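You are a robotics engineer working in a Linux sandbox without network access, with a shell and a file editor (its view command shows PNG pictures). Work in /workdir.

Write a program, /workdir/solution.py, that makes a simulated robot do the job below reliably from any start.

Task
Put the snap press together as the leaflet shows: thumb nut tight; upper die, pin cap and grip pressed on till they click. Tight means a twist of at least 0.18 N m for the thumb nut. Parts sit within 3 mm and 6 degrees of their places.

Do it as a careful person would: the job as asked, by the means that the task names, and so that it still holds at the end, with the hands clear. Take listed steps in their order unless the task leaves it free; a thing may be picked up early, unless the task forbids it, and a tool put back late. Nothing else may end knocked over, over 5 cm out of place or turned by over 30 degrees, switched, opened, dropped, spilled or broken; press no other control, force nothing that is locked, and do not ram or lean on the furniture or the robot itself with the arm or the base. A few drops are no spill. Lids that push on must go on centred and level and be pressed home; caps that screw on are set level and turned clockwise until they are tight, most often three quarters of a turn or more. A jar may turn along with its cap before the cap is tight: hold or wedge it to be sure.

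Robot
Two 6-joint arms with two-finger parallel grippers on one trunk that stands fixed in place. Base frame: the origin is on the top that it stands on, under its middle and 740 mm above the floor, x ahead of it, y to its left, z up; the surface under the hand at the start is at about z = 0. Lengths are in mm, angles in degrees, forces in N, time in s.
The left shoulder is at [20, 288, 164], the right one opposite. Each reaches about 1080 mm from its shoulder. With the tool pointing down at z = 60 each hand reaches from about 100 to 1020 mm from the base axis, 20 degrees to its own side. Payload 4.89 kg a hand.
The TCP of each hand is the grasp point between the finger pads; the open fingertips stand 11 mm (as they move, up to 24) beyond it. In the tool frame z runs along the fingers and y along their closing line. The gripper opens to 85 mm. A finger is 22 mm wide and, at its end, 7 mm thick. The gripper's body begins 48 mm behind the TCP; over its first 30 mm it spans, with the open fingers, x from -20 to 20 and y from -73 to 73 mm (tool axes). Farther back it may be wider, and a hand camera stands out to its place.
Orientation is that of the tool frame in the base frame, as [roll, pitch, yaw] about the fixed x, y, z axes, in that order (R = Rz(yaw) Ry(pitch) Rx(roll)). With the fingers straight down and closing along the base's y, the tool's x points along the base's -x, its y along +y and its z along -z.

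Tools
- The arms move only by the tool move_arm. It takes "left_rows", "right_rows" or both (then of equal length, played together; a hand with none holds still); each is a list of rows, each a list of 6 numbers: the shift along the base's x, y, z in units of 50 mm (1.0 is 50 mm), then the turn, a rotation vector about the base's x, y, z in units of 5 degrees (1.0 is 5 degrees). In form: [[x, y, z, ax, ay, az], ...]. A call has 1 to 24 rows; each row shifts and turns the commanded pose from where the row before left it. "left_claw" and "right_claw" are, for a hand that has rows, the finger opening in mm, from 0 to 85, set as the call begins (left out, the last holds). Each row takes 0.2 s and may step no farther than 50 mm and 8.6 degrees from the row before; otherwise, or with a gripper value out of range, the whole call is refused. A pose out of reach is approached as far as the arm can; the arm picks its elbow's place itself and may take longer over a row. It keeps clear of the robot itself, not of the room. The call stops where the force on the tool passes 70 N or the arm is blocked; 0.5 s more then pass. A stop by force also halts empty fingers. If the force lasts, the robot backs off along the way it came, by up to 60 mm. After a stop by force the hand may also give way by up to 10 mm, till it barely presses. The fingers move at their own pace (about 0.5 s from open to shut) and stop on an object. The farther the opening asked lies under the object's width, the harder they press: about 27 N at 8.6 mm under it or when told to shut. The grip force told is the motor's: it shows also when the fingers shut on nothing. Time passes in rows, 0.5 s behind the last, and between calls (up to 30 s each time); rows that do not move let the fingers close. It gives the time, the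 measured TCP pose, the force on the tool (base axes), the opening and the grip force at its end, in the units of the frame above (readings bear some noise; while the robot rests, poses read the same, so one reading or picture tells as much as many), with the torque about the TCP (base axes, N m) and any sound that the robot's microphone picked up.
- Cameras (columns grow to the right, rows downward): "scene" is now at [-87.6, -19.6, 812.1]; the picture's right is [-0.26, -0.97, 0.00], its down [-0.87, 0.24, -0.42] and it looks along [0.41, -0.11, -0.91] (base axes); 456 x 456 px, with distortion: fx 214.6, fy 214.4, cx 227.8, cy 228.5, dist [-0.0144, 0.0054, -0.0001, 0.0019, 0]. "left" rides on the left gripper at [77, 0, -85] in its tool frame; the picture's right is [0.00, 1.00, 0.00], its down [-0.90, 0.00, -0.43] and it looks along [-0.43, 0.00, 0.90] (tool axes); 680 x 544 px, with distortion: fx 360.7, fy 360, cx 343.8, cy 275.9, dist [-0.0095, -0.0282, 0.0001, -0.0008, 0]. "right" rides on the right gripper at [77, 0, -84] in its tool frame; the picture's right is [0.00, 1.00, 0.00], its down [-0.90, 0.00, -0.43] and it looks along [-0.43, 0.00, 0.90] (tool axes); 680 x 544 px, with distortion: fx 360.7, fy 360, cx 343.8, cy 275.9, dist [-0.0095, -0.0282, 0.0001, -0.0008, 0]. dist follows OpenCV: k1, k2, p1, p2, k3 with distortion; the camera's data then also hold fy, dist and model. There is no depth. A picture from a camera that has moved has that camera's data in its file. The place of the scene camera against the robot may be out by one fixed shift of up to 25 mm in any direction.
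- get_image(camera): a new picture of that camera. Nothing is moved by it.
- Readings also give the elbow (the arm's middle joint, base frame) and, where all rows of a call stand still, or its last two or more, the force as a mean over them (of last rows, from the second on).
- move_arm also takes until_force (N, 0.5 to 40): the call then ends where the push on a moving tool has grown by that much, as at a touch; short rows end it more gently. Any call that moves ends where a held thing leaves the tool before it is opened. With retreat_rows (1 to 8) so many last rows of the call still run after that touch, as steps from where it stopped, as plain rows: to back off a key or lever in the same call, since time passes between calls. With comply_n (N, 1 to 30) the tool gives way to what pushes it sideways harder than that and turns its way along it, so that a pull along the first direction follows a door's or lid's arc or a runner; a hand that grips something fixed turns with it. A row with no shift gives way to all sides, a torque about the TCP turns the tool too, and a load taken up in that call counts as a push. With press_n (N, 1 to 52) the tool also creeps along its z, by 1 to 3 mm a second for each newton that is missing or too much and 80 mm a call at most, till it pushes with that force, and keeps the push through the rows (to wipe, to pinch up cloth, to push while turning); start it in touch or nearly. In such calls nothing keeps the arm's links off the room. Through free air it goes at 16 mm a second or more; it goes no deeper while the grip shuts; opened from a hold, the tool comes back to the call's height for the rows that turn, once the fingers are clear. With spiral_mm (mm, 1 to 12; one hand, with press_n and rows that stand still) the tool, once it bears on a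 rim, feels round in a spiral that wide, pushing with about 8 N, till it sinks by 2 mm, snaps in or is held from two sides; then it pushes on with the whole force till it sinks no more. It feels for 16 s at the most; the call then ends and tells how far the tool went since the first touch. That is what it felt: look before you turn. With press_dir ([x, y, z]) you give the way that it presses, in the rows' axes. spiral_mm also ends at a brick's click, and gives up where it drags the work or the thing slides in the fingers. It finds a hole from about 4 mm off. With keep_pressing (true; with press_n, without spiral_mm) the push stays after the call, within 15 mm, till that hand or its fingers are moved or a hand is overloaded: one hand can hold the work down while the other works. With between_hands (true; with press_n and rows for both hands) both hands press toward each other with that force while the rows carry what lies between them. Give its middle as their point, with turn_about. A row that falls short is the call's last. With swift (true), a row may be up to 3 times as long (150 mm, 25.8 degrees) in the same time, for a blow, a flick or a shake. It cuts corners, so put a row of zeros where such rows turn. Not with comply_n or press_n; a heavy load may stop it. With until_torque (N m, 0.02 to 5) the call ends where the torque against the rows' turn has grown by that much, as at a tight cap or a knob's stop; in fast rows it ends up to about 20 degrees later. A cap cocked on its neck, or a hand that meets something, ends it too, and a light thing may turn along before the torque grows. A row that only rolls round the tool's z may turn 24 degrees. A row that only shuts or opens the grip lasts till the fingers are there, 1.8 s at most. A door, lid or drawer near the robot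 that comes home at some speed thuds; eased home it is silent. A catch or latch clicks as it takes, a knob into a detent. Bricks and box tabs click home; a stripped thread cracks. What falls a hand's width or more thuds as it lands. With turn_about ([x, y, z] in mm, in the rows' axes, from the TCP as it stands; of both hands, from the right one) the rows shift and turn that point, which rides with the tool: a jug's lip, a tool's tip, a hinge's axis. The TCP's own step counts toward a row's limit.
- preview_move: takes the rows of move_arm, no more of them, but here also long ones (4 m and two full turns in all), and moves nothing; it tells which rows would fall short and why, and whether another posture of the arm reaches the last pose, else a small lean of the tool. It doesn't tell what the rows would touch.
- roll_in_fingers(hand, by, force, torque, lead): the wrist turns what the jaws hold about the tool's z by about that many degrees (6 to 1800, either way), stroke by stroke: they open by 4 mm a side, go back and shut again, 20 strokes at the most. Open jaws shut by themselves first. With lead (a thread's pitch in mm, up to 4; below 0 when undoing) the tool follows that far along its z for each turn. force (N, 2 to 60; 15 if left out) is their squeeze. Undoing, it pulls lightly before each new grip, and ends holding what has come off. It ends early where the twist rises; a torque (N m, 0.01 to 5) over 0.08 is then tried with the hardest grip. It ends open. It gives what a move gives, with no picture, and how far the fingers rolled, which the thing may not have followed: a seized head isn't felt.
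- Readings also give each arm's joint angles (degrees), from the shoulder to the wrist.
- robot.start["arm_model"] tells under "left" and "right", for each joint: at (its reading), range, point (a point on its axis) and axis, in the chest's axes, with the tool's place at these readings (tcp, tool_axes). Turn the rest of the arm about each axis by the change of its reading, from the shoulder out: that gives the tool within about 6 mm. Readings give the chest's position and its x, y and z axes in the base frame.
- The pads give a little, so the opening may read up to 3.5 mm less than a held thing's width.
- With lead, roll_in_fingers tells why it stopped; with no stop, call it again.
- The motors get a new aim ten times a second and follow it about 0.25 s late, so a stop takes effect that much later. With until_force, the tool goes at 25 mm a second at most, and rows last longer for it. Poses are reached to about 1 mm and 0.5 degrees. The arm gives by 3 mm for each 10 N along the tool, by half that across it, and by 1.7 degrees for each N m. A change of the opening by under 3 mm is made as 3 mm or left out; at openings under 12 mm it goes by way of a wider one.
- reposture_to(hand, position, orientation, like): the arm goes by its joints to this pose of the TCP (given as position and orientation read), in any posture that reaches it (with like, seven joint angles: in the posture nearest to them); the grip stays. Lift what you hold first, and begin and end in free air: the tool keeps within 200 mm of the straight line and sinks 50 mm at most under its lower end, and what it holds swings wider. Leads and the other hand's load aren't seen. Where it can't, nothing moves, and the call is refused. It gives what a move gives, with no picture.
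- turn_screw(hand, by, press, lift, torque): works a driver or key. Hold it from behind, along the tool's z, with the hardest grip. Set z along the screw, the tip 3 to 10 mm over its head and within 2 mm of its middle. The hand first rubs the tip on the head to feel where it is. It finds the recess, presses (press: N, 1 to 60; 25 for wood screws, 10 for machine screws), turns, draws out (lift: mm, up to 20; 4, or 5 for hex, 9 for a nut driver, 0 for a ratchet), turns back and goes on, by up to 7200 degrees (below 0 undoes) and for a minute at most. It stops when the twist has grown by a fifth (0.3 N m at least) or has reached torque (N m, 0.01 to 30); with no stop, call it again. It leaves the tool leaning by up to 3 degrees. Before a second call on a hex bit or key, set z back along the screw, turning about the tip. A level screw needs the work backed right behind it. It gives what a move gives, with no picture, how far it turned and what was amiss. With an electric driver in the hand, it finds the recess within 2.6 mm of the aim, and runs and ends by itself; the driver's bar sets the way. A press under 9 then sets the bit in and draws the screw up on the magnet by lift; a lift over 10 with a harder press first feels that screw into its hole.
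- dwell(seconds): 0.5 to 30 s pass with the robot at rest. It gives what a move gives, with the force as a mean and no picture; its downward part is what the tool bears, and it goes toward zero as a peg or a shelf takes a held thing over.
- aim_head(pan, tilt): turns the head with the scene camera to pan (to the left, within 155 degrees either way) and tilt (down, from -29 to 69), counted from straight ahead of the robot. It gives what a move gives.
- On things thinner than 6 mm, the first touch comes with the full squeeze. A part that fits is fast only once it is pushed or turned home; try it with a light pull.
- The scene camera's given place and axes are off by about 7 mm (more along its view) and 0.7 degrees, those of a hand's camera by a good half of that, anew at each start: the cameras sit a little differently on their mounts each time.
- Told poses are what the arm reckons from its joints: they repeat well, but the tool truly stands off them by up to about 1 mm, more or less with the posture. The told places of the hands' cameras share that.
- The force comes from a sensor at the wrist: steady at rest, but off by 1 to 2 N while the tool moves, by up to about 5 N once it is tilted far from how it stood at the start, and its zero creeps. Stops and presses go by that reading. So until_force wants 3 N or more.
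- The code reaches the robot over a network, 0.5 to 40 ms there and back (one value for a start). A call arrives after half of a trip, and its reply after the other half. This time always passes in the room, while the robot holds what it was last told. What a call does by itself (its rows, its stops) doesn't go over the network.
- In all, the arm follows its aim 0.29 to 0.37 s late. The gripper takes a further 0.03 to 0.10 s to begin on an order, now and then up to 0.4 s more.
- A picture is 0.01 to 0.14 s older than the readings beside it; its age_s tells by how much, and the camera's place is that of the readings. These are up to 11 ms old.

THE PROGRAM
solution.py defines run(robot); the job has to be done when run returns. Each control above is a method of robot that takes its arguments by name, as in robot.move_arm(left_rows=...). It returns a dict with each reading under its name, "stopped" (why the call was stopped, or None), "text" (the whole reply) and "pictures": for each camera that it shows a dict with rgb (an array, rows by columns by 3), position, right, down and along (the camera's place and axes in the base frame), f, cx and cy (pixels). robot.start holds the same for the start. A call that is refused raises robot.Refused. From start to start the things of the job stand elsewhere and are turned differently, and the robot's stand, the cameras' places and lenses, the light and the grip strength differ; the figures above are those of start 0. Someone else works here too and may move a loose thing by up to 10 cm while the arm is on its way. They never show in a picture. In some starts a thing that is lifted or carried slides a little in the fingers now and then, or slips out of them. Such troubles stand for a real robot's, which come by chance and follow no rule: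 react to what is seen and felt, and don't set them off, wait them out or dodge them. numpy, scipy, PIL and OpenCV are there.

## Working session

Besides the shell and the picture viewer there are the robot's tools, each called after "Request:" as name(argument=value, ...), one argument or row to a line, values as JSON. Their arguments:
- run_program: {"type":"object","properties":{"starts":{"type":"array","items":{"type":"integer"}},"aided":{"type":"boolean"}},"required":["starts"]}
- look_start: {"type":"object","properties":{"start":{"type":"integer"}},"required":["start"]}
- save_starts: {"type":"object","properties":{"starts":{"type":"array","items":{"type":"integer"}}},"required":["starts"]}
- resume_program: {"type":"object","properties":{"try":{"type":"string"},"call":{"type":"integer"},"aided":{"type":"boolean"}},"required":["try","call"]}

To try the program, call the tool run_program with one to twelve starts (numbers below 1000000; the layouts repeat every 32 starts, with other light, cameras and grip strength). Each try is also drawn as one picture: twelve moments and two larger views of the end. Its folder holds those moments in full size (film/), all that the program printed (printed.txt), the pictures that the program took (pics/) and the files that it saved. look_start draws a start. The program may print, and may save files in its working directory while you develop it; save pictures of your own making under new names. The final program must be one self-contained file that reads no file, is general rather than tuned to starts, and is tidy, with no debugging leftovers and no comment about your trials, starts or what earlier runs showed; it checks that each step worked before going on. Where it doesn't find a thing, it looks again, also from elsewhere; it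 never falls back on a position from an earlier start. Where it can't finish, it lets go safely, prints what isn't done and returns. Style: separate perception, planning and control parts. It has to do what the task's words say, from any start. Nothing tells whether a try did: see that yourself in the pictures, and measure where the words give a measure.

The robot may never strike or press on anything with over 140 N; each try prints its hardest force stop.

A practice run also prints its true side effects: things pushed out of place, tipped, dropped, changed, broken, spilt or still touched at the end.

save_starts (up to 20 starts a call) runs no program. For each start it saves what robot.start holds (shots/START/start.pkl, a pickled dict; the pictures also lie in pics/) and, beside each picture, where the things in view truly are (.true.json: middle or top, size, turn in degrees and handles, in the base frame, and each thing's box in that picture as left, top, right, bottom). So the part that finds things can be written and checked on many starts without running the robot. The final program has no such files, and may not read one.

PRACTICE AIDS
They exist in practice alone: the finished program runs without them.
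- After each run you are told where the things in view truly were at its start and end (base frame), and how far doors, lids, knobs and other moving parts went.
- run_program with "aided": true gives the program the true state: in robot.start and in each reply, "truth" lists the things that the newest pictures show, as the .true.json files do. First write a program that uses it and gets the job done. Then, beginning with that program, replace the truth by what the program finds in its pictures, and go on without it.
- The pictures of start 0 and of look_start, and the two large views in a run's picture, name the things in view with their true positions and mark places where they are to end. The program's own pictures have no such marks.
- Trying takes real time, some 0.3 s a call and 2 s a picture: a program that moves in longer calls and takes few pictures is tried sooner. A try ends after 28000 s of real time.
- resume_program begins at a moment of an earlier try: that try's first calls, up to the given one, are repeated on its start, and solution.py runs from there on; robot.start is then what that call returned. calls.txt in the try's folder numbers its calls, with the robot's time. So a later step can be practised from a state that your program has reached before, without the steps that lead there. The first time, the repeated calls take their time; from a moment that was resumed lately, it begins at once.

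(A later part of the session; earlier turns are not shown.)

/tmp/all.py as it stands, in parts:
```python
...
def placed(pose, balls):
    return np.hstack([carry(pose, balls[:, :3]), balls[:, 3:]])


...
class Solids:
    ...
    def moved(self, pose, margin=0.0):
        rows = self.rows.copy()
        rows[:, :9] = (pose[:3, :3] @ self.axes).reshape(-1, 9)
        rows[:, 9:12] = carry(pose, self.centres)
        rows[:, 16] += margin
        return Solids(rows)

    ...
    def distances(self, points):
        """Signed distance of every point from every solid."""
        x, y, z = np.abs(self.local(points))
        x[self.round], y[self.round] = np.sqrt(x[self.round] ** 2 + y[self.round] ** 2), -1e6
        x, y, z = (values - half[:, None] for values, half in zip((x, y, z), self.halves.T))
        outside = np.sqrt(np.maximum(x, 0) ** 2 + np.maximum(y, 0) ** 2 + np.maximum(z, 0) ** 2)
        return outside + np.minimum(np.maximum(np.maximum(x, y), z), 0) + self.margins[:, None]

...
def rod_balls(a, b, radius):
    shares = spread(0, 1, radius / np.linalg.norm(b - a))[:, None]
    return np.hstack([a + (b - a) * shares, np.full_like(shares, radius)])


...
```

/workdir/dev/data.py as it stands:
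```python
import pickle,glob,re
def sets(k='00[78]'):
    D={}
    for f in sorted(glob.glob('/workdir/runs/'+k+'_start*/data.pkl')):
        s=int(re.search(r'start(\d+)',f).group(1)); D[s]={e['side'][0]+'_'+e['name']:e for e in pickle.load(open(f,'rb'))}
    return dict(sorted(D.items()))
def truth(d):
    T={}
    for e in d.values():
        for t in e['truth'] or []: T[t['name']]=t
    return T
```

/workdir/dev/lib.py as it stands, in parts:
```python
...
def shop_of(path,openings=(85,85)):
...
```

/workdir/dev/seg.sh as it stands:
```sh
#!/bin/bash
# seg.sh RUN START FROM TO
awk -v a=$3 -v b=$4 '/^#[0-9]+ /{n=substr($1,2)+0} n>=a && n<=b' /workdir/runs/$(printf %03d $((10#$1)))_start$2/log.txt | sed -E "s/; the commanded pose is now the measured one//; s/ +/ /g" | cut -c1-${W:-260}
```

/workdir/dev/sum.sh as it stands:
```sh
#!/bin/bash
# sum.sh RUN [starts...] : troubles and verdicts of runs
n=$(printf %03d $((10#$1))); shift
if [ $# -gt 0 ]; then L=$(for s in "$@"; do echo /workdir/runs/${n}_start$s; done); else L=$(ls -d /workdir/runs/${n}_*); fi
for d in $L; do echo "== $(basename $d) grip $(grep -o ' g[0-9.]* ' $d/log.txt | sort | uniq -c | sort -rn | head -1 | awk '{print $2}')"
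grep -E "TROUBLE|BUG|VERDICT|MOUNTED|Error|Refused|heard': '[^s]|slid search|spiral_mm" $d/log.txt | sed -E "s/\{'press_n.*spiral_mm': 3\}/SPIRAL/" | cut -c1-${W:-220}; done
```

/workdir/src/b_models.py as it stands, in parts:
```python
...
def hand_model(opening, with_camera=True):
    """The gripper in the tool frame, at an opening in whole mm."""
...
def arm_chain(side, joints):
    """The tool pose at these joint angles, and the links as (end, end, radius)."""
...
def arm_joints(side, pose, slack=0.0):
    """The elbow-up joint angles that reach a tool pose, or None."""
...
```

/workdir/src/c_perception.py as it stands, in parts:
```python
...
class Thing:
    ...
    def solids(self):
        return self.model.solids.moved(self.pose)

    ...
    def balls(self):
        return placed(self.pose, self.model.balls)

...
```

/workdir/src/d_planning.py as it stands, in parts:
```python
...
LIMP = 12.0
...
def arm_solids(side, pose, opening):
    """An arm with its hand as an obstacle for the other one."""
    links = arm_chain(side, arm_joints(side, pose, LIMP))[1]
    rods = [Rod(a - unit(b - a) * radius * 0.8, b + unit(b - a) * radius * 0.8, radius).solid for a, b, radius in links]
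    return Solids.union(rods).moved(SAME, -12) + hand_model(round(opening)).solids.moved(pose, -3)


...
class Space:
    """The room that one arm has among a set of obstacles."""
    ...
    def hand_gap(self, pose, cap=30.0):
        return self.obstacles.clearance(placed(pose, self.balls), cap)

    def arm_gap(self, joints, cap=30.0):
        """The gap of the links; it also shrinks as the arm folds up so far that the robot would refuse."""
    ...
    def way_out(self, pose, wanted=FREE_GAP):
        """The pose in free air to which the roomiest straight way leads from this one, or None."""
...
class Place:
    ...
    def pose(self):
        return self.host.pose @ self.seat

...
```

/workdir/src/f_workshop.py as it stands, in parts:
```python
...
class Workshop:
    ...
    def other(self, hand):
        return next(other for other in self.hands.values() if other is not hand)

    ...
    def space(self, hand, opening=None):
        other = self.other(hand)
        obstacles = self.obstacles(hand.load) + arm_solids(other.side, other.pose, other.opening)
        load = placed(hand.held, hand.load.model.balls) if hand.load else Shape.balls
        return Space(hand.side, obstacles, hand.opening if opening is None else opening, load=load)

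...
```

View /workdir/runs/048_start219/film/11_793s.png

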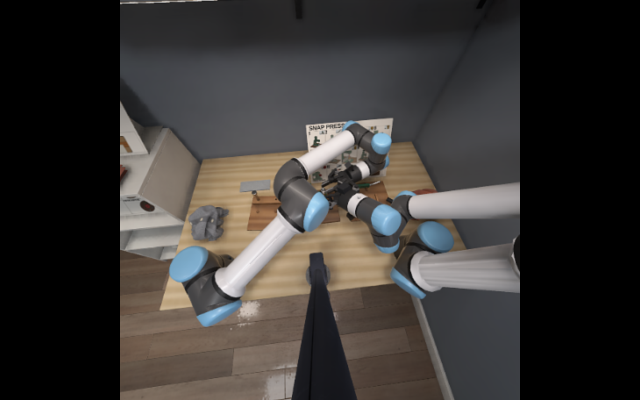

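```bash
cd /workdir; cat dev/lib.py | head -80; cat dev/wrap.py
```

```text
import glob,sys,time,pickle,re,os
sys.path.insert(0,'/workdir/dev')
_src=''.join(open(f).read() for f in sorted(glob.glob('/workdir/src/[a-z]_*.py')))
open('/tmp/all.py','w').write(_src)
exec(compile(_src,'/tmp/all.py','exec'))
from data import *
from PIL import Image
np.set_printoptions(precision=2,suppress=True,linewidth=160)
ALL={**MODELS,'press':PRESS,'press board':PRESS_BOARD,'small board':SMALL_BOARD,'lever board':LEVER_BOARD,'leaflet':LEAFLET}
def mkviews(d):
    cams={'left':Camera(),'right':Camera()}; V={}
    for n,e in d.items():
        v=View(e['picture'],cams[e['side']],[Thing('hand',hand_model(round(e['opening']),False),e['pose'])],Thing('pads',pad_model(e['opening']),e['pose'])); v.tool=e['pose']; v.name=n; v.opening=e['opening']; V[n]=v
    return cams,V
def rundir(k): return glob.glob(f'/workdir/runs/{k}*')[0]
class Run:
    """shots of a dev run: view(n) and things(n)"""
    def __init__(s,k):
        s.dir=rundir(k); s.shots={e['n']:e for e in pickle.load(open(s.dir+'/shots.pkl','rb'))}
        s.cams={}
        for e in s.shots.values():
            c=s.cams.setdefault(e['side'],Camera()); c.pose=e['cam']; c.cast=e['cast']
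        import json
        s.files={}; fs=sorted(glob.glob(s.dir+'/pics/*.png'),key=lambda f:int(os.path.basename(f).split('_')[0]))
        pos={f:np.array(json.load(open(f[:-4]+'.json'))['position']) for f in fs}; last=-1
        for n,e in sorted(s.shots.items()):
            for k in range(last+1,len(fs)):
                if e['side'] in os.path.basename(fs[k]) and np.abs(pos[fs[k]]-e['picture']['position']).max()<.06 and not os.path.basename(fs[k]).startswith('000'): s.files[n]=fs[k]; last=k; break
    def view(s,n):
        e=s.shots[n]; pic=dict(e['picture'],rgb=np.array(Image.open(s.files[n]).convert('RGB')))
        p,o=e['hands'][e['side']]
        v=View(pic,s.cams[e['side']],[Thing(d,hand_model(round(q[1]),d!=e['side']),q[0]) for d,q in e['hands'].items()],Thing('pads',pad_model(o),p)); v.n=n; v.side=e['side']; v.tool=p; return v
    def things(s,n): return {k:Thing(k,ALL[k],p) for k,p in s.shots[n]['things'].items()}
    def truth(s,n): return {t['name']:t for t in s.shots[n]['truth'] or []}
def six(p): return np.r_[p[:3,3],rotation_vector(p)]
def tile(v,things,others=None,size=300,pad=10,label='',focus=None):
    others=others or Solids(); P=[]
    for t in things: P.append(v.outline(t,Solids.union([others]+[o.solids for o in things if o is not t]))[1])
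    uv=np.vstack(P); f=v.project(carry(focus.pose,np.vstack(focus.model.hulls))) if focus else uv
    if not len(f): return np.zeros((size,size,3),np.uint8)
    c=(f.min(0)+f.max(0))/2; S=size/((f.max(0)-f.min(0)).max()+2*pad)
    M=np.array([[S,0,size/2-S*c[0]],[0,S,size/2-S*c[1]]])
    im=cv2.warpAffine((255*np.clip(v.image,0,1)**.75).astype(np.uint8),M,(size,size),flags=cv2.INTER_CUBIC)
    for q in uv:
        x,y=np.round(M[:,:2]@q+M[:,2]).astype(int)
        if 0<x<size and 0<y<size: im[y-1:y+1,x-1:x+1]=(255,0,255)
    cv2.putText(im,label,(3,14),0,.45,(0,255,255)); return im
def sheet(ims,out,cols):
    ims=list(ims)
    while len(ims)%cols: ims.append(np.zeros_like(ims[0]))
    Image.fromarray(np.vstack([np.hstack(ims[i:i+cols]) for i in range(0,len(ims),cols)])).save(out)
def dsc(P): return f'h{math.degrees(math.atan2(P[1,2],P[0,2])):.0f} t{angle_between(P[:3,2],-UP):.0f} cam{"up" if P[2,0]>=0 else "dn"}'
class FakeHand:
    def __init__(s,side,pose,opening): s.side,s.pose,s.opening,s.load,s.held=side,pose,opening,None,SAME
    def carrying(s,p): return p@inverse(s.held)
def shop_of(path,openings=(85,85)):
    st=pickle.load(open(path,'rb')); s=Workshop.__new__(Workshop)
    s.things={n:Thing(n,ALL[n],p) for n,p in st['things'].items()}; s.clutter=Solids(st['clutter']); vars(s).update(st['shop']); s.ruled_out=collections.defaultdict(list)
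    s.hands={}
    for (d,q),o in zip(st['hands'].items(),openings):
        h=s.hands[d]=FakeHand(d,q['aim'],o); h.held=q['held']; h.load=s.things.get(q['load'])
        if h.load: h.handle=PARTS[h.load.name].handles[q.get('handle') or 0]; h.opening=h.handle.width
    s.mounted=[n for n in s.mounted if n in PARTS]
    j=Assembly(s); vars(j).update(st['job']); return j,s
def tune(build,params,name,pose,V,known,free=(2,2,0,0,0,0),steps=(.6,.3,.15),rounds=2):
    """coordinate search of model dims on mean fit residual"""
    def score(p):
        t=Thing(name,build(*p),pose)
        for v in V: v.pose=SAME; v.refresh()
        seen=sightings(t,V,known); fit(seen,[(t,free)]+[(v,(.3,.3,.3,.05,.05,.05)) for v in V],(3,2,2))
        tot=n=0
        for v,_,o in seen:
            _,px,nr=v.outline(t,o)
            if len(px)>3:
                off,q=v.match(t,px,nr,2.5); tot+=(q*np.exp(-(off/.7)**2)).sum(); n+=len(px)
        return tot/n,t
    p=list(params); best,t=score(p)
    for st in steps:
        for k in list(range(len(p)))*rounds:
            for sg in(1,-1):


# ---------------------------------------------------------------- dev wrapper
import pickle, base64, zlib, time, traceback, re
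from PIL import Image
np.set_printoptions(precision=2, suppress=True, linewidth=200)
def dsc(P): return f'h{math.degrees(math.atan2(P[1,2],P[0,2])):.0f} t{angle_between(P[:3,2],-UP):.0f} cam{"up" if P[2,0]>=0 else "dn"}'
def six(p): return np.r_[p[:3,3],rotation_vector(p)]
class Proxy:
    def __init__(s, robot, n=0):
        s._r=robot; s.n=n; s.start=robot.start; s.Refused=robot.Refused; s.verbose=False; s.truth={}; s.t=robot.start.get('t',0); s.shots=[]
        s.truth.update({t['name']:t for t in robot.start.get('truth') or []})
    def __getattr__(s, k):
        f=getattr(s._r,k)
        def call(**a):
            r=f(**a); s.n+=1; s.t=r.get('t',s.t); s.last=r
            s.truth.update({t['name']:t for t in r.get('truth') or []})
            known={'t','text','stopped','pictures','truth','chest position','chest axes','head pan, tilt'}
            extra={q:v for q,v in r.items() if q not in known and (not q.startswith(('left','right','stopped in')) or 'reach' in q)}
            if k=='preview_move':
                if 'short' in r['text']: log('   PREVIEW',r['text'][:200])
                return r
            if k!='get_image' and (s.verbose or 'spiral_mm' in a or r['stopped'] or extra or 'click' in r['text'] or 'thud' in r['text']):
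                o={q:v for q,v in a.items() if not q.endswith('rows')}
                msg=' '.join(f"{d[0]}:p{np.array(r[d+'_position'])} F{np.array(r[d+'_contact_force'])} T{np.array(r[d+'_wrist_torque'])} o{r[d+'_opening']} g{r[d+'_grip_force']}" for d in('left','right') if d+'_rows' in a or a.get('hand')==d)
                log(f'   [{k}] {o} {msg} stop={(r["stopped"] or '').replace('the force on the tool changed by as much as was asked; the commanded pose now lies on the row','ASKED').replace("'s line, as far along as the tool got",'')} {extra or ""}')
                if s.verbose==2: log(r['text'])
                elif 'spiral_mm' in a: log('   ',[l for l in r['text'].splitlines() if ':' not in l[:22] or 'spiral' in l or 'felt' in l])
            return r
        return call
PX=None; TILES=[]; SHOTS=[]
LOG=[]
def log(*a): LOG.append(f'#{PX.n} t{PX.t:.0f} '+' '.join(map(str,a)))
def tile(v,things,others=None,size=300,pad=14,label='',focus=None):
    others=others or Solids(); P=[]
    for t in things: P.append(v.outline(t,Solids.union([others]+[o.solids for o in things if o is not t]))[1])
    uv=np.vstack(P); f=v.project(carry(focus.pose,np.vstack(focus.model.hulls))) if focus else uv
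    if not len(f): return np.zeros((size,size,3),np.uint8)
    c=(f.min(0)+f.max(0))/2; S=size/((f.max(0)-f.min(0)).max()+2*pad)
    M=np.array([[S,0,size/2-S*c[0]],[0,S,size/2-S*c[1]]])
    im=cv2.warpAffine((255*np.clip(v.image,0,1)**.75).astype(np.uint8),M,(size,size),flags=cv2.INTER_CUBIC)
    for q in uv:
        x,y=np.round(M[:,:2]@q+M[:,2]).astype(int)
        if 0<x<size and 0<y<size: im[y-1:y+1,x-1:x+1]=(255,0,255)
    cv2.putText(im,label,(3,14),0,.45,(0,255,255)); return im
def flush_tiles():
    for k in range(0,len(TILES),24):
        ims=TILES[k:k+24]
        while len(ims)%6: ims.append(np.zeros_like(ims[0]))
        Image.fromarray(np.vstack([np.hstack(ims[i:i+6]) for i in range(0,len(ims),6)])).save(f'tiles{k//24}.jpg',quality=88)
    pickle.dump(SHOTS,open('shots.pkl','wb'))
TN={'press':'press frame','small board':'small parts board','leaflet':'press leaflet'}
def against(t):
    q=PX.truth.get(TN.get(t.name,t.name))
    s=f'{t.name} c{t.centre} ax{t.pose[:3,2]}'
    return s+(f' err{t.centre-q["centre"]} tilt {q["tilt"]}' if q else '')
def state_of(job):
    s=job.shop
    return dict(things={n:t.pose for n,t in s.things.items()},clutter=s.clutter.rows.astype(np.float32),job={k:v for k,v in vars(job).items() if k not in('shop','shunned')},shunned=job.shunned.rows,
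      shop={k:v for k,v in vars(s).items() if k not in('things','clutter','hands','ruled_out')},
      hands={d:dict(cam=h.camera.pose,cast=h.camera.cast,aim=h.aim,held=h.held,handle=h.load and PARTS[h.load.name].handles.index(h.handle),load=h.load and h.load.name) for d,h in s.hands.items()},n=PX.n)
ALL=lambda:{**MODELS,'press':PRESS,'press board':PRESS_BOARD,'small board':SMALL_BOARD,'lever board':LEVER_BOARD,'leaflet':LEAFLET}
def restore(job,st):
    s=job.shop; s.things={n:Thing(n,ALL()[n],p) for n,p in st['things'].items()}; s.clutter=Solids(st['clutter']); vars(job).update(st['job']); vars(s).update(st['shop'])
    for d,h in s.hands.items():
        q=st['hands'][d]; h.camera.pose=q['cam']; h.camera.cast=q['cast']; h.aim=q['aim']; h.held=q['held']; h.load=s.things.get(q['load'])
        if h.load: h.handle=PARTS[h.load.name].handles[q.get('handle') or 0]
    s.mounted=[n for n in s.mounted if n in PARTS]; job.shunned=Solids(st.get('shunned',()))
    PX.n=CALL or st['n']
def mark(label=''):
    pickle.dump(state_of(JOB),open(f'state{PX.n}.pkl','wb')); log('== state',label)
def patch(cls,name,after=None,before=None):
    f=getattr(cls,name)
    def g(self,*a,**k):
        if before: before(self,*a,**k)
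        t0=time.process_time(); r=f(self,*a,**k)
        if after: after(self,r,time.process_time()-t0,*a,**k)
        return r
    setattr(cls,name,g)
def _pic(h,r,dt): h._pic=r
patch(Hand,'picture',_pic)
def _look(s,v,dt,h):
    v.n=PX.n; v.side=h.side
    SHOTS.append(dict(n=PX.n,side=h.side,picture={k:x for k,x in h._pic.items() if k!='rgb'},hands={d:(q.pose,q.opening) for d,q in s.hands.items()},cam=h.camera.pose,cast=h.camera.cast,
        things={t.name:t.pose for t in s.known},truth=PX.last.get('truth'),load={d:q.load and q.load.name for d,q in s.hands.items()}))
patch(Workshop,'look',_look)
def show(views,things,label,focus=None,pad=14):
    for v in views: TILES.append(tile(v,things,solids_of(t for t in JOB.shop.known if t not in things),label=f'{v.n}{v.side[0]} {label}',focus=focus or things[0],pad=pad))
_search=search
def search(thing,views,*a,**k):
    t0=time.process_time(); R=_search(thing,views,*a,**k)
    if R: log(f'  search {R[0][0]:.2f} {against(R[0][1])} {time.process_time()-t0:.0f}s')
    else: log('  search nothing',thing.name)
    return R
_plan=plan_move
def plan_move(thing,fr,place,spots,ob):
    t0=time.process_time(); r=_plan(thing,fr,place,spots,ob)
    if r is None: log(f'  plan none {time.process_time()-t0:.0f}s')
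    else:
        side,h,g,goal=r; tip=carry(inverse(h.frame)@g,(0,0,24))
        log(f'  plan {side} w{h.width} to {"seat" if goal is place else goal.host.name+str(goal.pose[:3,3])} tip r{np.hypot(*tip[:2]):.1f} h{tip[2]:.1f} pick {dsc(thing.pose@g)} fringe {len(fr.rows)} {fr.clearance(placed(thing.pose@g,pad_balls(h.width+PICK_PLAY)),30):.0f} {time.process_time()-t0:.0f}s')
    return r
_cal=calibrate
def calibrate(press,views,known):
    m=_cal(press,views,known); log(f'  calib {m} {min(sharpness([q]) for q in sightings(press,views,known)):.2f}',against(press),*[six(c.pose) for c in dict.fromkeys(v.camera for v in views)]); return m
_fu=follow_up
def follow_up(thing,views,known):
    c=thing.centre; r=_fu(thing,views,known); m=sharpness(sightings(thing,views[-1:],known)); log(f'  follow {m:.2f} d{thing.centre-c}',against(thing)); show(views[-1:],[thing],f'follow {m:.2f}'); return r
def retry(f,*a):
    for k in range(3):
        try: return f(*a)
        except Trouble as e: log('TROUBLE',e)
    raise Trouble('gave up')
def _loc(s,views,dt,name): show(views,[s.things[name]],name)
patch(Workshop,'locate',_loc)
def _tp(s,r,dt,views,hand): log('  press',[round(float(sharpness(sightings(s.press,[v],s.known))),2) for v in views],six(s.press.pose),(PX.truth.get('press frame') or {}).get('centre'))
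patch(Workshop,'track_press',_tp)
def _g0(s,h,pl,views): s._held=h.held
def _g(s,m,dt,h,pl,views):
    host=pl.host
    m=sharpness(sightings(h.load,views,s.shop.known))
    d=h.held@shift(*h.load.model.centre); e=s._held@shift(*h.load.model.centre); del s._held
    log(f'  gauge {m:.2f} {dsc(h.pose)} views {len(views)} d{d[:3,3]-e[:3,3]} r{rotation_vector(d@inverse(e))} slack',*[six(v.pose)[:3] for v in views],against(h.load),'| host',six(inverse(s.shop.press.pose)@host.pose)[:3])
    show(views,list(dict.fromkeys([h.load,host,s.shop.press])),f'{h.load.name} {m:.2f}',pad=40)
patch(Assembly,'gauge',_g,_g0)
patch(Assembly,'pick',lambda s,r,dt,h,t,*a:(log(f'  picked {t.name} opening {h.opening} cpu {dt:.0f}s'),mark('picked '+t.name)))
patch(Assembly,'slide',lambda s,r,dt,h,pl,*a,**k:log(f'  slide left {r:.2f} F{h.force} off',np.r_[(h.pose@h.held-pl.pose)[:3,3],rotation_vector(h.pose@h.held@inverse(pl.pose))]))
_inspect=Assembly.inspect
def _in(s,name,pose):
    views=[]; old=Workshop.look
    def look(w,h): views.append(old(w,h)); return views[-1]
    Workshop.look=look
    try: _inspect(s,name,pose)
    finally:
        Workshop.look=old; t=s.shop.things[name]; m=[round(float(sharpness(sightings(t,[v],s.shop.known))),2) for v in views]
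        log(f'  inspect {m} off {t.centre-t.at(pose).centre}',against(t)); show(views,[t],f'insp',pad=25)
Assembly.inspect=_in
def attempt(action,*a):
    try: action(*a)
    except Trouble as e:
        log('TROUBLE',*[x for x in a[:1] if isinstance(x,str)],':',e,'@',[x.name for x in traceback.extract_tb(e.__traceback__) if x.name not in('g','attempt')],*[f'{d[0]}:{h.pose[:3,3]} {dsc(h.pose)} o{h.opening} F{h.force}' for d,h in JOB.shop.hands.items()]); mark('trouble'); FAILS.append(e)
        if len(FAILS)>=MAXFAIL: raise
        return False
    except Exception as e: log('BUG',*a[:1],traceback.format_exc()[-900:]); mark('bug'); raise
    if action.__name__=='step':
        log('DONE',a[0]); mark(a[0]+' done')
        if a[0]==LAST: raise Trouble('enough')
    return True
FAILS=[]; MAXFAIL=14; LAST=None
def _st(s,r,dt,h,poses,tw):
    if r[0]<999 or tw>.3:
        h.robot.get_image(camera=h.side); q=PX.truth.get('thumb nut') or {}; log(f'  stroke {tw} reached {r[0]} aside {r[1]} nut',q.get('yaw'),q.get('centre'))
patch(Assembly,'stroke',_st)
_slid=slid
def slid(thing,pinch,views,known):
    t0=time.process_time(); r=_slid(thing,pinch,views,known); dt=time.process_time()-t0
    if dt>1.5: log(f'  slid search {dt:.0f}s',six(inverse(pinch)@r@inverse(thing.pose)@pinch))
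    return r
def verdict():
    P=PX.truth.get('press frame')
    if not P: return
    want={'edge guide':(-5,5,41),'thumb nut':(-70,5,42.3),'lower die':(0,-35,43.7),'guide bushing':(0,-35,120.6),'return spring':(0,-35,147),'ram':(0,-35,125),'upper die':(0,-35,78),'press lever':(0,-39.5,192),'pivot pin':(-2,30.5,180),'pin cap':(23,30.5,180),'lever grip':(0,-114,199)}
    F=shift(*P['centre'][:2],0)@turn(0,0,P['yaw']+90)
    log('VERDICT press',P['centre'],P['yaw'],{n[-5:]:round(float(np.linalg.norm(carry(F,w)-PX.truth[n]['centre'])),1) for n,w in want.items() if n in PX.truth})
def run(robot):
    global PX,JOB
    PX=Proxy(robot); JOB=Assembly(Workshop(PX))
    if STATE: restore(JOB,pickle.loads(zlib.decompress(base64.b64decode(STATE))))
    try: script(JOB,JOB.shop)
    except Exception as e: log(traceback.format_exc()[-900:]); print(repr(e))
    finally: log('end'); flush_tiles(); open('log.txt','w').write('\n'.join(LOG)+'\n')
```

```bash
cd /workdir; cat > /tmp/t110.py <<'E'
exec(open('/workdir/dev/lib.py').read())
job,shop=shop_of('runs/048_start219/state409.pkl',(29.5,85))
L,R=shop.hands['left'],shop.hands['right']
for h in (L,R):
    o=shop.other(h)
    sp=Space(h.side,arm_solids(o.side,o.pose,o.opening),h.opening)
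    j=arm_joints(h.side,h.pose,LIMP)
    print(h.side,j,'hand gap to other',sp.hand_gap(h.pose,99),'arm gap',sp.arm_gap(j,99))
    oh=hand_model(round(o.opening)).solids.moved(o.pose)
    b=placed(h.pose,hand_model(round(h.opening)).balls)
    d=oh.distances(b[:,:3])-b[:,3]; i,k=np.unravel_index(d.argmin(),d.shape); print(' hand-hand',d.min(),'other solid',hand_model(round(o.opening)).solids.centres[i],'own ball',hand_model(round(h.opening)).balls[k])
    for n,(a,c,r) in enumerate(arm_chain(o.side,arm_joints(o.side,o.pose,LIMP))[1]):
        rb=rod_balls(a,c,r); dd=np.linalg.norm(b[:,None,:3]-rb[None,:,:3],axis=2)-b[:,3:]-rb[:,3]; 
        print('  link',n,dd.min().round(1),[ (np.linalg.norm(rod_balls(*l)[:,None,:3]-rb[None,:,:3],axis=2)-l[2]-r).min().round() for l in arm_chain(h.side,j)[1]])
    out=shop.space(h).way_out(h.pose); print(' out',None if out is None else out[:3,3]-h.pose[:3,3], 'gap',shop.space(h).hand_gap(h.pose))
    print(h.pose)
E
OMP_NUM_THREADS=1 python3 /tmp/t110.py; W=400 dev/seg.sh 047 211 380 410; grep -h PREVIEW runs/04*/log.txt | cut -c1-170 | sed 's/.*PREVIEW//' | sed 's/[0-9.]\+/N/g' | sort | uniq -c
```

```text
left [ 53.85  71.12  21.55   7.74 105.    -1.22] hand gap to other 25.702818614301076 arm gap 5.62764352007548
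 hand-hand 30.452977899538446 other solid [  0.   -46.25  -8.07] own ball [  7.   -43.72 -35.     8.  ]
  link 0 308.7 [np.float64(300.0), np.float64(300.0), np.float64(417.0), np.float64(359.0), np.float64(352.0), np.float64(334.0)]
  link 1 498.7 [np.float64(437.0), np.float64(437.0), np.float64(532.0), np.float64(432.0), np.float64(421.0), np.float64(495.0)]
  link 2 145.6 [np.float64(212.0), np.float64(212.0), np.float64(240.0), np.float64(159.0), np.float64(157.0), np.float64(150.0)]
  link 3 168.3 [np.float64(158.0), np.float64(158.0), np.float64(249.0), np.float64(155.0), np.float64(155.0), np.float64(163.0)]
  link 4 202.9 [np.float64(108.0), np.float64(108.0), np.float64(221.0), np.float64(243.0), np.float64(238.0), np.float64(242.0)]
  link 5 141.2 [np.float64(59.0), np.float64(59.0), np.float64(154.0), np.float64(200.0), np.float64(198.0), np.float64(184.0)]
 out None gap 4.934056979713986
[[ -0.03   0.93  -0.36 338.5 ]
 [  0.08   0.36   0.93 -82.1 ]
 [  1.     0.    -0.09 163.  ]
 [  0.     0.     0.     1.  ]]
right [ 45.33 -11.36 156.01 203.74 103.24   7.81] hand gap to other -23.452092784114853 arm gap 29.6775272001327
 hand-hand 30.351751294757726 other solid [  7.   -50.17 -49.5 ] own ball [ 11.   -50.    10.68   0.  ]
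  link 0 8.7 [np.float64(300.0), np.float64(437.0), np.float64(212.0), np.float64(158.0), np.float64(108.0), np.float64(59.0)]
  link 1 8.7 [np.float64(300.0), np.float64(437.0), np.float64(212.0), np.float64(158.0), np.float64(108.0), np.float64(59.0)]
  link 2 64.2 [np.float64(417.0), np.float64(532.0), np.float64(240.0), np.float64(249.0), np.float64(221.0), np.float64(154.0)]
  link 3 137.7 [np.float64(359.0), np.float64(432.0), np.float64(159.0), np.float64(155.0), np.float64(243.0), np.float64(200.0)]
  link 4 137.4 [np.float64(352.0), np.float64(421.0), np.float64(157.0), np.float64(155.0), np.float64(238.0), np.float64(198.0)]
  link 5 89.9 [np.float64(334.0), np.float64(495.0), np.float64(150.0), np.float64(163.0), np.float64(242.0), np.float64(184.0)]
 out None gap -23.452092784114853
[[ -0.43  -0.5    0.75 282.91]
 [ -0.25   0.87   0.43 -82.7 ]
 [ -0.87  -0.    -0.5  225.77]
 [  0.     0.     0.     1.  ]]
#381 t717 follow 0.46 d[-1.34 0.29 0.23] return spring c[414.98 157.57 10.27] ax[-0.03 1. -0.06] err[-0.02 -0.43 0.27] tilt 90
#384 t721 follow 0.52 d[-0.26 0.04 0.28] return spring c[414.72 157.61 10.55] ax[-0.01 1. -0.06] err[-0.28 -0.39 0.55] tilt 90
#390 t730 picked return spring opening 21.2 cpu 1s
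#390 t730 == state picked return spring
#399 t744 PREVIEW right hand would fall short: row 19 (row 19: the arm would meet the other arm; short by 10.0 mm and 3.0 degrees; no clear posture reaches the last pose from here; it does with the tool turned by [13.0
#404 t750 PREVIEW right hand would fall short: row 14 (row 14: the arm would meet the other arm; short by 6.0 mm and 1.0 degrees; no clear posture reaches the last pose from here; it does with the tool turned by [13.0,
#408 t757 press [0.71, 0.61, 0.62] [329.49 28.73 -0.78 -0.02 -0.03 0.07] [329.0, 30.0, 98.0]
#408 t757 gauge 0.60 h110 t90 camup views 3 d[-0.78 0.15 -0.94] r[ 0. 1.13 -0.12] slack [0. 0. 0.] [-0.27 -0.94 -0.58] [-0.72 -0.69 -1.82] return spring c[331.15 -5.52 156.47] ax[ 0.01 -0.02 1. ] err[ 0.15 -0.52 -0.53] tilt 175 | host [ -0.48 -34.68 102.04]
      1  N [ N  N  N  N  N  N  N  N  N  N N N N N] {'stopped': None, 'text': 'every row is in reach', 'every row is in reach': '', 'truth': [{'name': 'lowe
      1  N [ N  N  N  N  N  N  N N N N N N N N N N N N N N N N N N] {'stopped': None, 'text': "right hand would fall short: row N, N, N, N, N,
      1  N [N N] {'stopped': None, 'text': "right hand would fall short: row N (row N: the arm would meet the robot's body; short by N mm and N degrees; no 
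      4  right hand would fall short: row N (row N: the arm would meet the other arm; short by N mm and N degrees; no clear posture reaches the last po
      1  right hand would fall short: row N (row N: the arm would meet the other arm; short by N mm and N degrees; no clear posture reaches the last pos
      3  right hand would fall short: row N (row N: the arm would meet the robot's body; short by N mm and N degrees; no clear posture reaches the las
      6  right hand would fall short: row N (row N: the arm would meet the robot's body; short by N mm and N degrees; no clear posture reaches the last
```

```bash
cd /workdir; W=230 dev/sum.sh 048 218 224 225 226 227 228 237 242 249 | grep -v "slid search"
```

```text
== 048_start218 grip g27.7
#322 t635    [move_arm] SPIRAL l:p[328.4 -19.6  71.8] F[-0.2 -0.1  6.9] T[ 0.   -0.01 -0.31] o18.8 g27.7 stop= {'the left tool went since the first touch': [-3.5, 0.9, -0.6]}
#347 t675 TROUBLE lower die : the lower die doesn't sit at its place @ ['step', 'mount', '_in', 'inspect'] l:[257.6  35.6  79.2] h-30 t45 camup o84.8 F[-0.8  1.4 -0.3] r:[358.7 -36.9 118.9] h135 t55 camdn o85.1 F[-1.2  0.  -3.4]
#871 t1546    [move_arm] SPIRAL r:p[ 340.1 -122.5  229.7] F[-0.9 -8.   3.6] T[-0.09  0.07  0.08] o22.1 g27.7 stop= {'the right tool went since the first touch': [2.6, 1.6, 0.2]}
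#873 t1564    [move_arm] SPIRAL r:p[ 341.8 -120.7  230.6] F[-0.3 -9.9  2.6] T[-0.13  0.06  0.09] o22.1 g28.2 stop= {'the right tool went since the first touch': [1.4, 1.6, 1.2]}
#875 t1582    [move_arm] SPIRAL r:p[ 344.2 -119.2  231.9] F[ 0.  -8.   2.3] T[-0.14  0.04  0.08] o22.1 g27.6 stop= {'the right tool went since the first touch': [2.4, 1.2, 1.0]}
#876 t1583 TROUBLE lever grip : the lever grip doesn't go in @ ['step', 'mount', 'press_home', 'insert'] l:[329.8 101.7 176.2] h-99 t96 camup o0.0 F[-1.1  2.1 -5.3] r:[ 344.  -126.1  234.8] h-127 t16 camdn o22.1 F[ 0.4 -0.1 -0.9]
#924 t1674    [move_arm] SPIRAL r:p[ 335.7 -120.1  227.9] F[-0.2 -8.8  1.4] T[-0.16 -0.02  0.06] o22.1 g27.7 stop= {'the right tool went since the first touch': [-2.6, 1.6, -0.6]}
#926 t1692    [move_arm] SPIRAL r:p[ 334.9 -117.9  228.8] F[-0.1 -8.4  0.2] T[-0.13 -0.02  0.06] o21.4 g27.9 stop= {'the right tool went since the first touch': [-1.0, 1.4, 0.9]}
#928 t1704    [move_arm] SPIRAL r:p[332.7 -71.4 210.7] F[ 0.1 -2.4  0. ] T[ 0.01  0.01 -0.01] o21.4 g28.1 stop=stopped in row 2 (right hand): it sank and bears again, or is held from two sides; the commanded pose is now the measur
#958 t1754 MOUNTED 11
#959 t1754 VERDICT press [329.0, 30.0, 98.0] -90.0 {'guide': 1.0, 'b nut': 0.3, 'r die': 1.4, 'shing': 1.1, 'pring': 1.0, 'ram': 1.4, 'lever': 2.5, 't pin': 0.5, 'n cap': 0.5, ' grip': 4.0}
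== 048_start224 grip g29.1
#76 t144 TROUBLE edge guide : the edge guide didn't come with the fingers @ ['step', 'mount', 'fetch', 'pick'] l:[500.  303.  400.3] h-90 t0 camup o85.2 F[ 0.1 -0.6 -0.4] r:[ 307.9 -295.2   76.4] h-55 t13 camup o36.0 F[-0.2  0.4 -
#118 t225 TROUBLE edge guide : the part has slipped out of the fingers @ ['step', 'mount', 'fetch', 'lay_down', 'travel', 'goes', 'crosses', 'follow', 'play', 'drive'] l:[313.  -40.3 299.2] h-75 t20 camdn o85.2 F[ 0.4 -1.1 -0.4] r
#252 t494 TROUBLE edge guide : the edge guide is not to be found @ ['step', 'mount', 'fetch', 'locate'] l:[650.   38.2 110.3] h-75 t55 camup o85.2 F[ 0.3 -1.9 -1.5] r:[ 498.7 -550.1  400.6] h153 t0 camup o85.2 F[-0.5 -0.5 -0.5]
#471 t926    [move_arm] SPIRAL r:p[ 368.3 -128.9   62.3] F[ 6.  -0.8 -2. ] T[ 0.09 -0.16 -0.09] o3.9 g25.5 stop= {'the right tool went since the first touch': [-1.0, -1.8, -0.5]}
#856 t1541 TROUBLE return spring : the return spring can't be lined up as it is held @ ['step', 'mount', 'line_up'] l:[ 347.9 -150.3  166.9] h-160 t80 camup o20.1 F[ 0.2  1.1 -1.6] r:[ 341.9 -152.6  241.9] h16 t15 camdn o85.2 F[-0
#1295 t2224 MOUNTED 11
#1296 t2224 VERDICT press [329.0, -121.0, 98.0] -90.0 {'guide': 1.0, 'b nut': 0.3, 'r die': 1.4, 'shing': 1.1, 'pring': 1.0, 'ram': 1.4, 'lever': 1.5, 't pin': 0.5, 'n cap': 0.5, ' grip': 0.0}
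== 048_start225 grip g41.7
#824 t1418 MOUNTED 11
#825 t1418 VERDICT press [329.0, -21.0, 98.0] -90.0 {'guide': 1.0, 'b nut': 1.0, 'r die': 1.0, 'shing': 1.1, 'pring': 1.0, 'ram': 1.0, 'lever': 0.5, 't pin': 1.1, 'n cap': 1.1, ' grip': 2.2}
== 048_start226 grip g43.9
#304 t549 TROUBLE lower die : the part has slipped out of the fingers @ ['step', 'mount', 'line_up', 'travel', 'goes', 'crosses', 'follow', 'play', 'drive'] l:[ 357.7 -160.8   93.5] h123 t57 camup o0.0 F[-0.1 -4.   1.4] r:[251.3 -
#862 t1436 MOUNTED 11
#863 t1436 VERDICT press [329.0, -71.0, 98.0] -90.0 {'guide': 1.0, 'b nut': 0.3, 'r die': 0.0, 'shing': 0.4, 'pring': 0.0, 'ram': 0.0, 'lever': 1.8, 't pin': 0.5, 'n cap': 0.5, ' grip': 1.0}
== 048_start227 grip g30.8
#433 t831 TROUBLE guide bushing : the part has slipped out of the fingers @ ['step', 'mount', 'line_up', 'travel', 'goes', 'crosses', 'follow', 'play', 'drive'] l:[269.7 305.9 197.2] h130 t60 camup o0.0 F[ 2.2 -0.6 -1.4] r:[265.  
#475 t897 TROUBLE guide bushing : the guide bushing didn't come with the fingers @ ['step', 'mount', 'fetch', 'pick'] l:[197.3 323.2  74.4] h111 t34 camup o38.7 F[ 0.3 -0.5 -0.9] r:[265.  -21.4 158. ] h15 t45 camdn o85.1 F[ 0.6  1
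#823 t1422 TROUBLE pivot pin : the part has slipped out of the fingers @ ['step', 'mount', 'fetch', 'pick', 'feel', 'line', 'play', 'drive'] l:[328.3 100.8 199.6] h-90 t75 camup o84.8 F[ 1.  -2.   2.5] r:[ 264.1 -182.   100.4] h17
#1012 t1719 MOUNTED 11
#1013 t1719 VERDICT press [329.0, 30.0, 98.0] -90.0 {'guide': 0.0, 'b nut': 0.3, 'r die': 1.0, 'shing': 1.1, 'pring': 1.0, 'ram': 1.0, 'lever': 1.5, 't pin': 0.5, 'n cap': 0.5, ' grip': 1.0}
== 048_start228 grip g32.1
#757 t1356 TROUBLE lever grip : the press has been moved @ ['step', 'mount', 'line_up', 'measure', 'gauge', 'track_press'] l:[288.4 110.4 398.4] h-59 t10 camdn o85.2 F[-0.6  0.5  0.3] r:[ 342.9 -118.8  226.9] h-126 t80 camup o23.2
#785 t1386 TROUBLE lever grip : the press has been moved @ ['step', 'mount', 'line_up', 'measure', 'gauge', 'track_press'] l:[289.6 109.1 398.8] h-60 t10 camdn o85.2 F[-0.8  0.2  0.1] r:[ 343.4 -119.8  226.2] h-126 t80 camup o23.2
#861 t1502 MOUNTED 11
#862 t1502 VERDICT press [329.0, 30.0, 98.0] -90.0 {'guide': 1.0, 'b nut': 1.0, 'r die': 1.4, 'shing': 1.5, 'pring': 1.4, 'ram': 1.4, 'lever': 1.1, 't pin': 0.5, 'n cap': 0.5, ' grip': 2.2}
== 048_start237 grip g22.6
#577 t1052    [move_arm] SPIRAL r:p[ 339.  -177.2   86.4] F[-0.4  0.3 -0.9] T[-0.22 -0.09  0.02] o13.7 g23.0 stop=stopped in row 2 (right hand): it sank and bears again, or is held from two sides; the commanded pose is now the mea
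#675 t1195 TROUBLE press lever : the press lever doesn't go in @ ['step', 'mount', 'insert_lever'] l:[329.5 -43.4 290.4] h-90 t60 camdn o85.2 F[-0.1  2.2  0.9] r:[ 326.8 -131.1  228.2] h-0 t0 camup o13.9 F[-0.8  0.4 -2.5]
#747 t1302    [move_arm] SPIRAL r:p[287.1 -89.6 190.3] F[-0.9  0.4  0.4] T[-0.14 -0.04 -0.07] o18.7 g22.4 stop=stopped in row 2 (right hand): it sank and bears again, or is held from two sides; the commanded pose is now the measur
#806 t1409    [move_arm] SPIRAL r:p[369.4 -82.1 185.2] F[2.1 0.7 0.4] T[ 0.36 -0.16 -0.11] o19.9 g22.1 stop=stopped in row 2 (right hand): it sank and bears again, or is held from two sides; the commanded pose is now the measured 
#893 t1569 MOUNTED 11
#894 t1569 VERDICT press [329.0, -120.0, 98.0] -90.0 {'guide': 0.0, 'b nut': 0.3, 'r die': 0.0, 'shing': 1.1, 'pring': 1.0, 'ram': 1.0, 'lever': 1.5, 't pin': 1.1, 'n cap': 1.1, ' grip': 0.0}
== 048_start242 grip g41.9
#542 t1022 TROUBLE upper die : the part has slipped out of the fingers @ ['step', 'mount', 'press_home', 'brace', 'travel', 'goes', 'withdraw', 'feel', 'line', 'play', 'drive'] l:[350.3   2.2  74.4] h-160 t54 camup o13.6 F[ 0.2 -0
#627 t1184 TROUBLE upper die : the part has slipped out of the fingers @ ['step', 'mount', 'press_home', 'brace', 'travel', 'goes', 'withdraw', 'feel', 'line', 'play', 'drive'] l:[351.1   2.5  76. ] h-160 t55 camup o13.6 F[ 0.6 -0
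#973 t1772 MOUNTED 11
#974 t1772 VERDICT press [329.0, 30.0, 98.0] -90.0 {'guide': 1.0, 'b nut': 0.3, 'r die': 1.0, 'shing': 0.4, 'pring': 0.0, 'ram': 1.0, 'lever': 1.1, 't pin': 0.5, 'n cap': 0.5, ' grip': 2.2}
== 048_start249 grip g20.6
#316 t591 TROUBLE lower die : the lower die can't be lined up as it is held @ ['step', 'mount', 'line_up'] l:[335.3 -17.1  79.1] h110 t60 camup o18.9 F[ 2.5 -0.2 -0.8] r:[266.2 -41.8 205.8] h30 t30 camdn o85.3 F[-1.1  1.2 -1.1]
#846 t1491 MOUNTED 11
#847 t1491 VERDICT press [329.0, 30.0, 98.0] -90.0 {'guide': 0.0, 'b nut': 0.3, 'r die': 1.0, 'shing': 0.4, 'pring': 0.0, 'ram': 1.0, 'lever': 1.5, 't pin': 0.5, 'n cap': 0.5, ' grip': 1.0}
```

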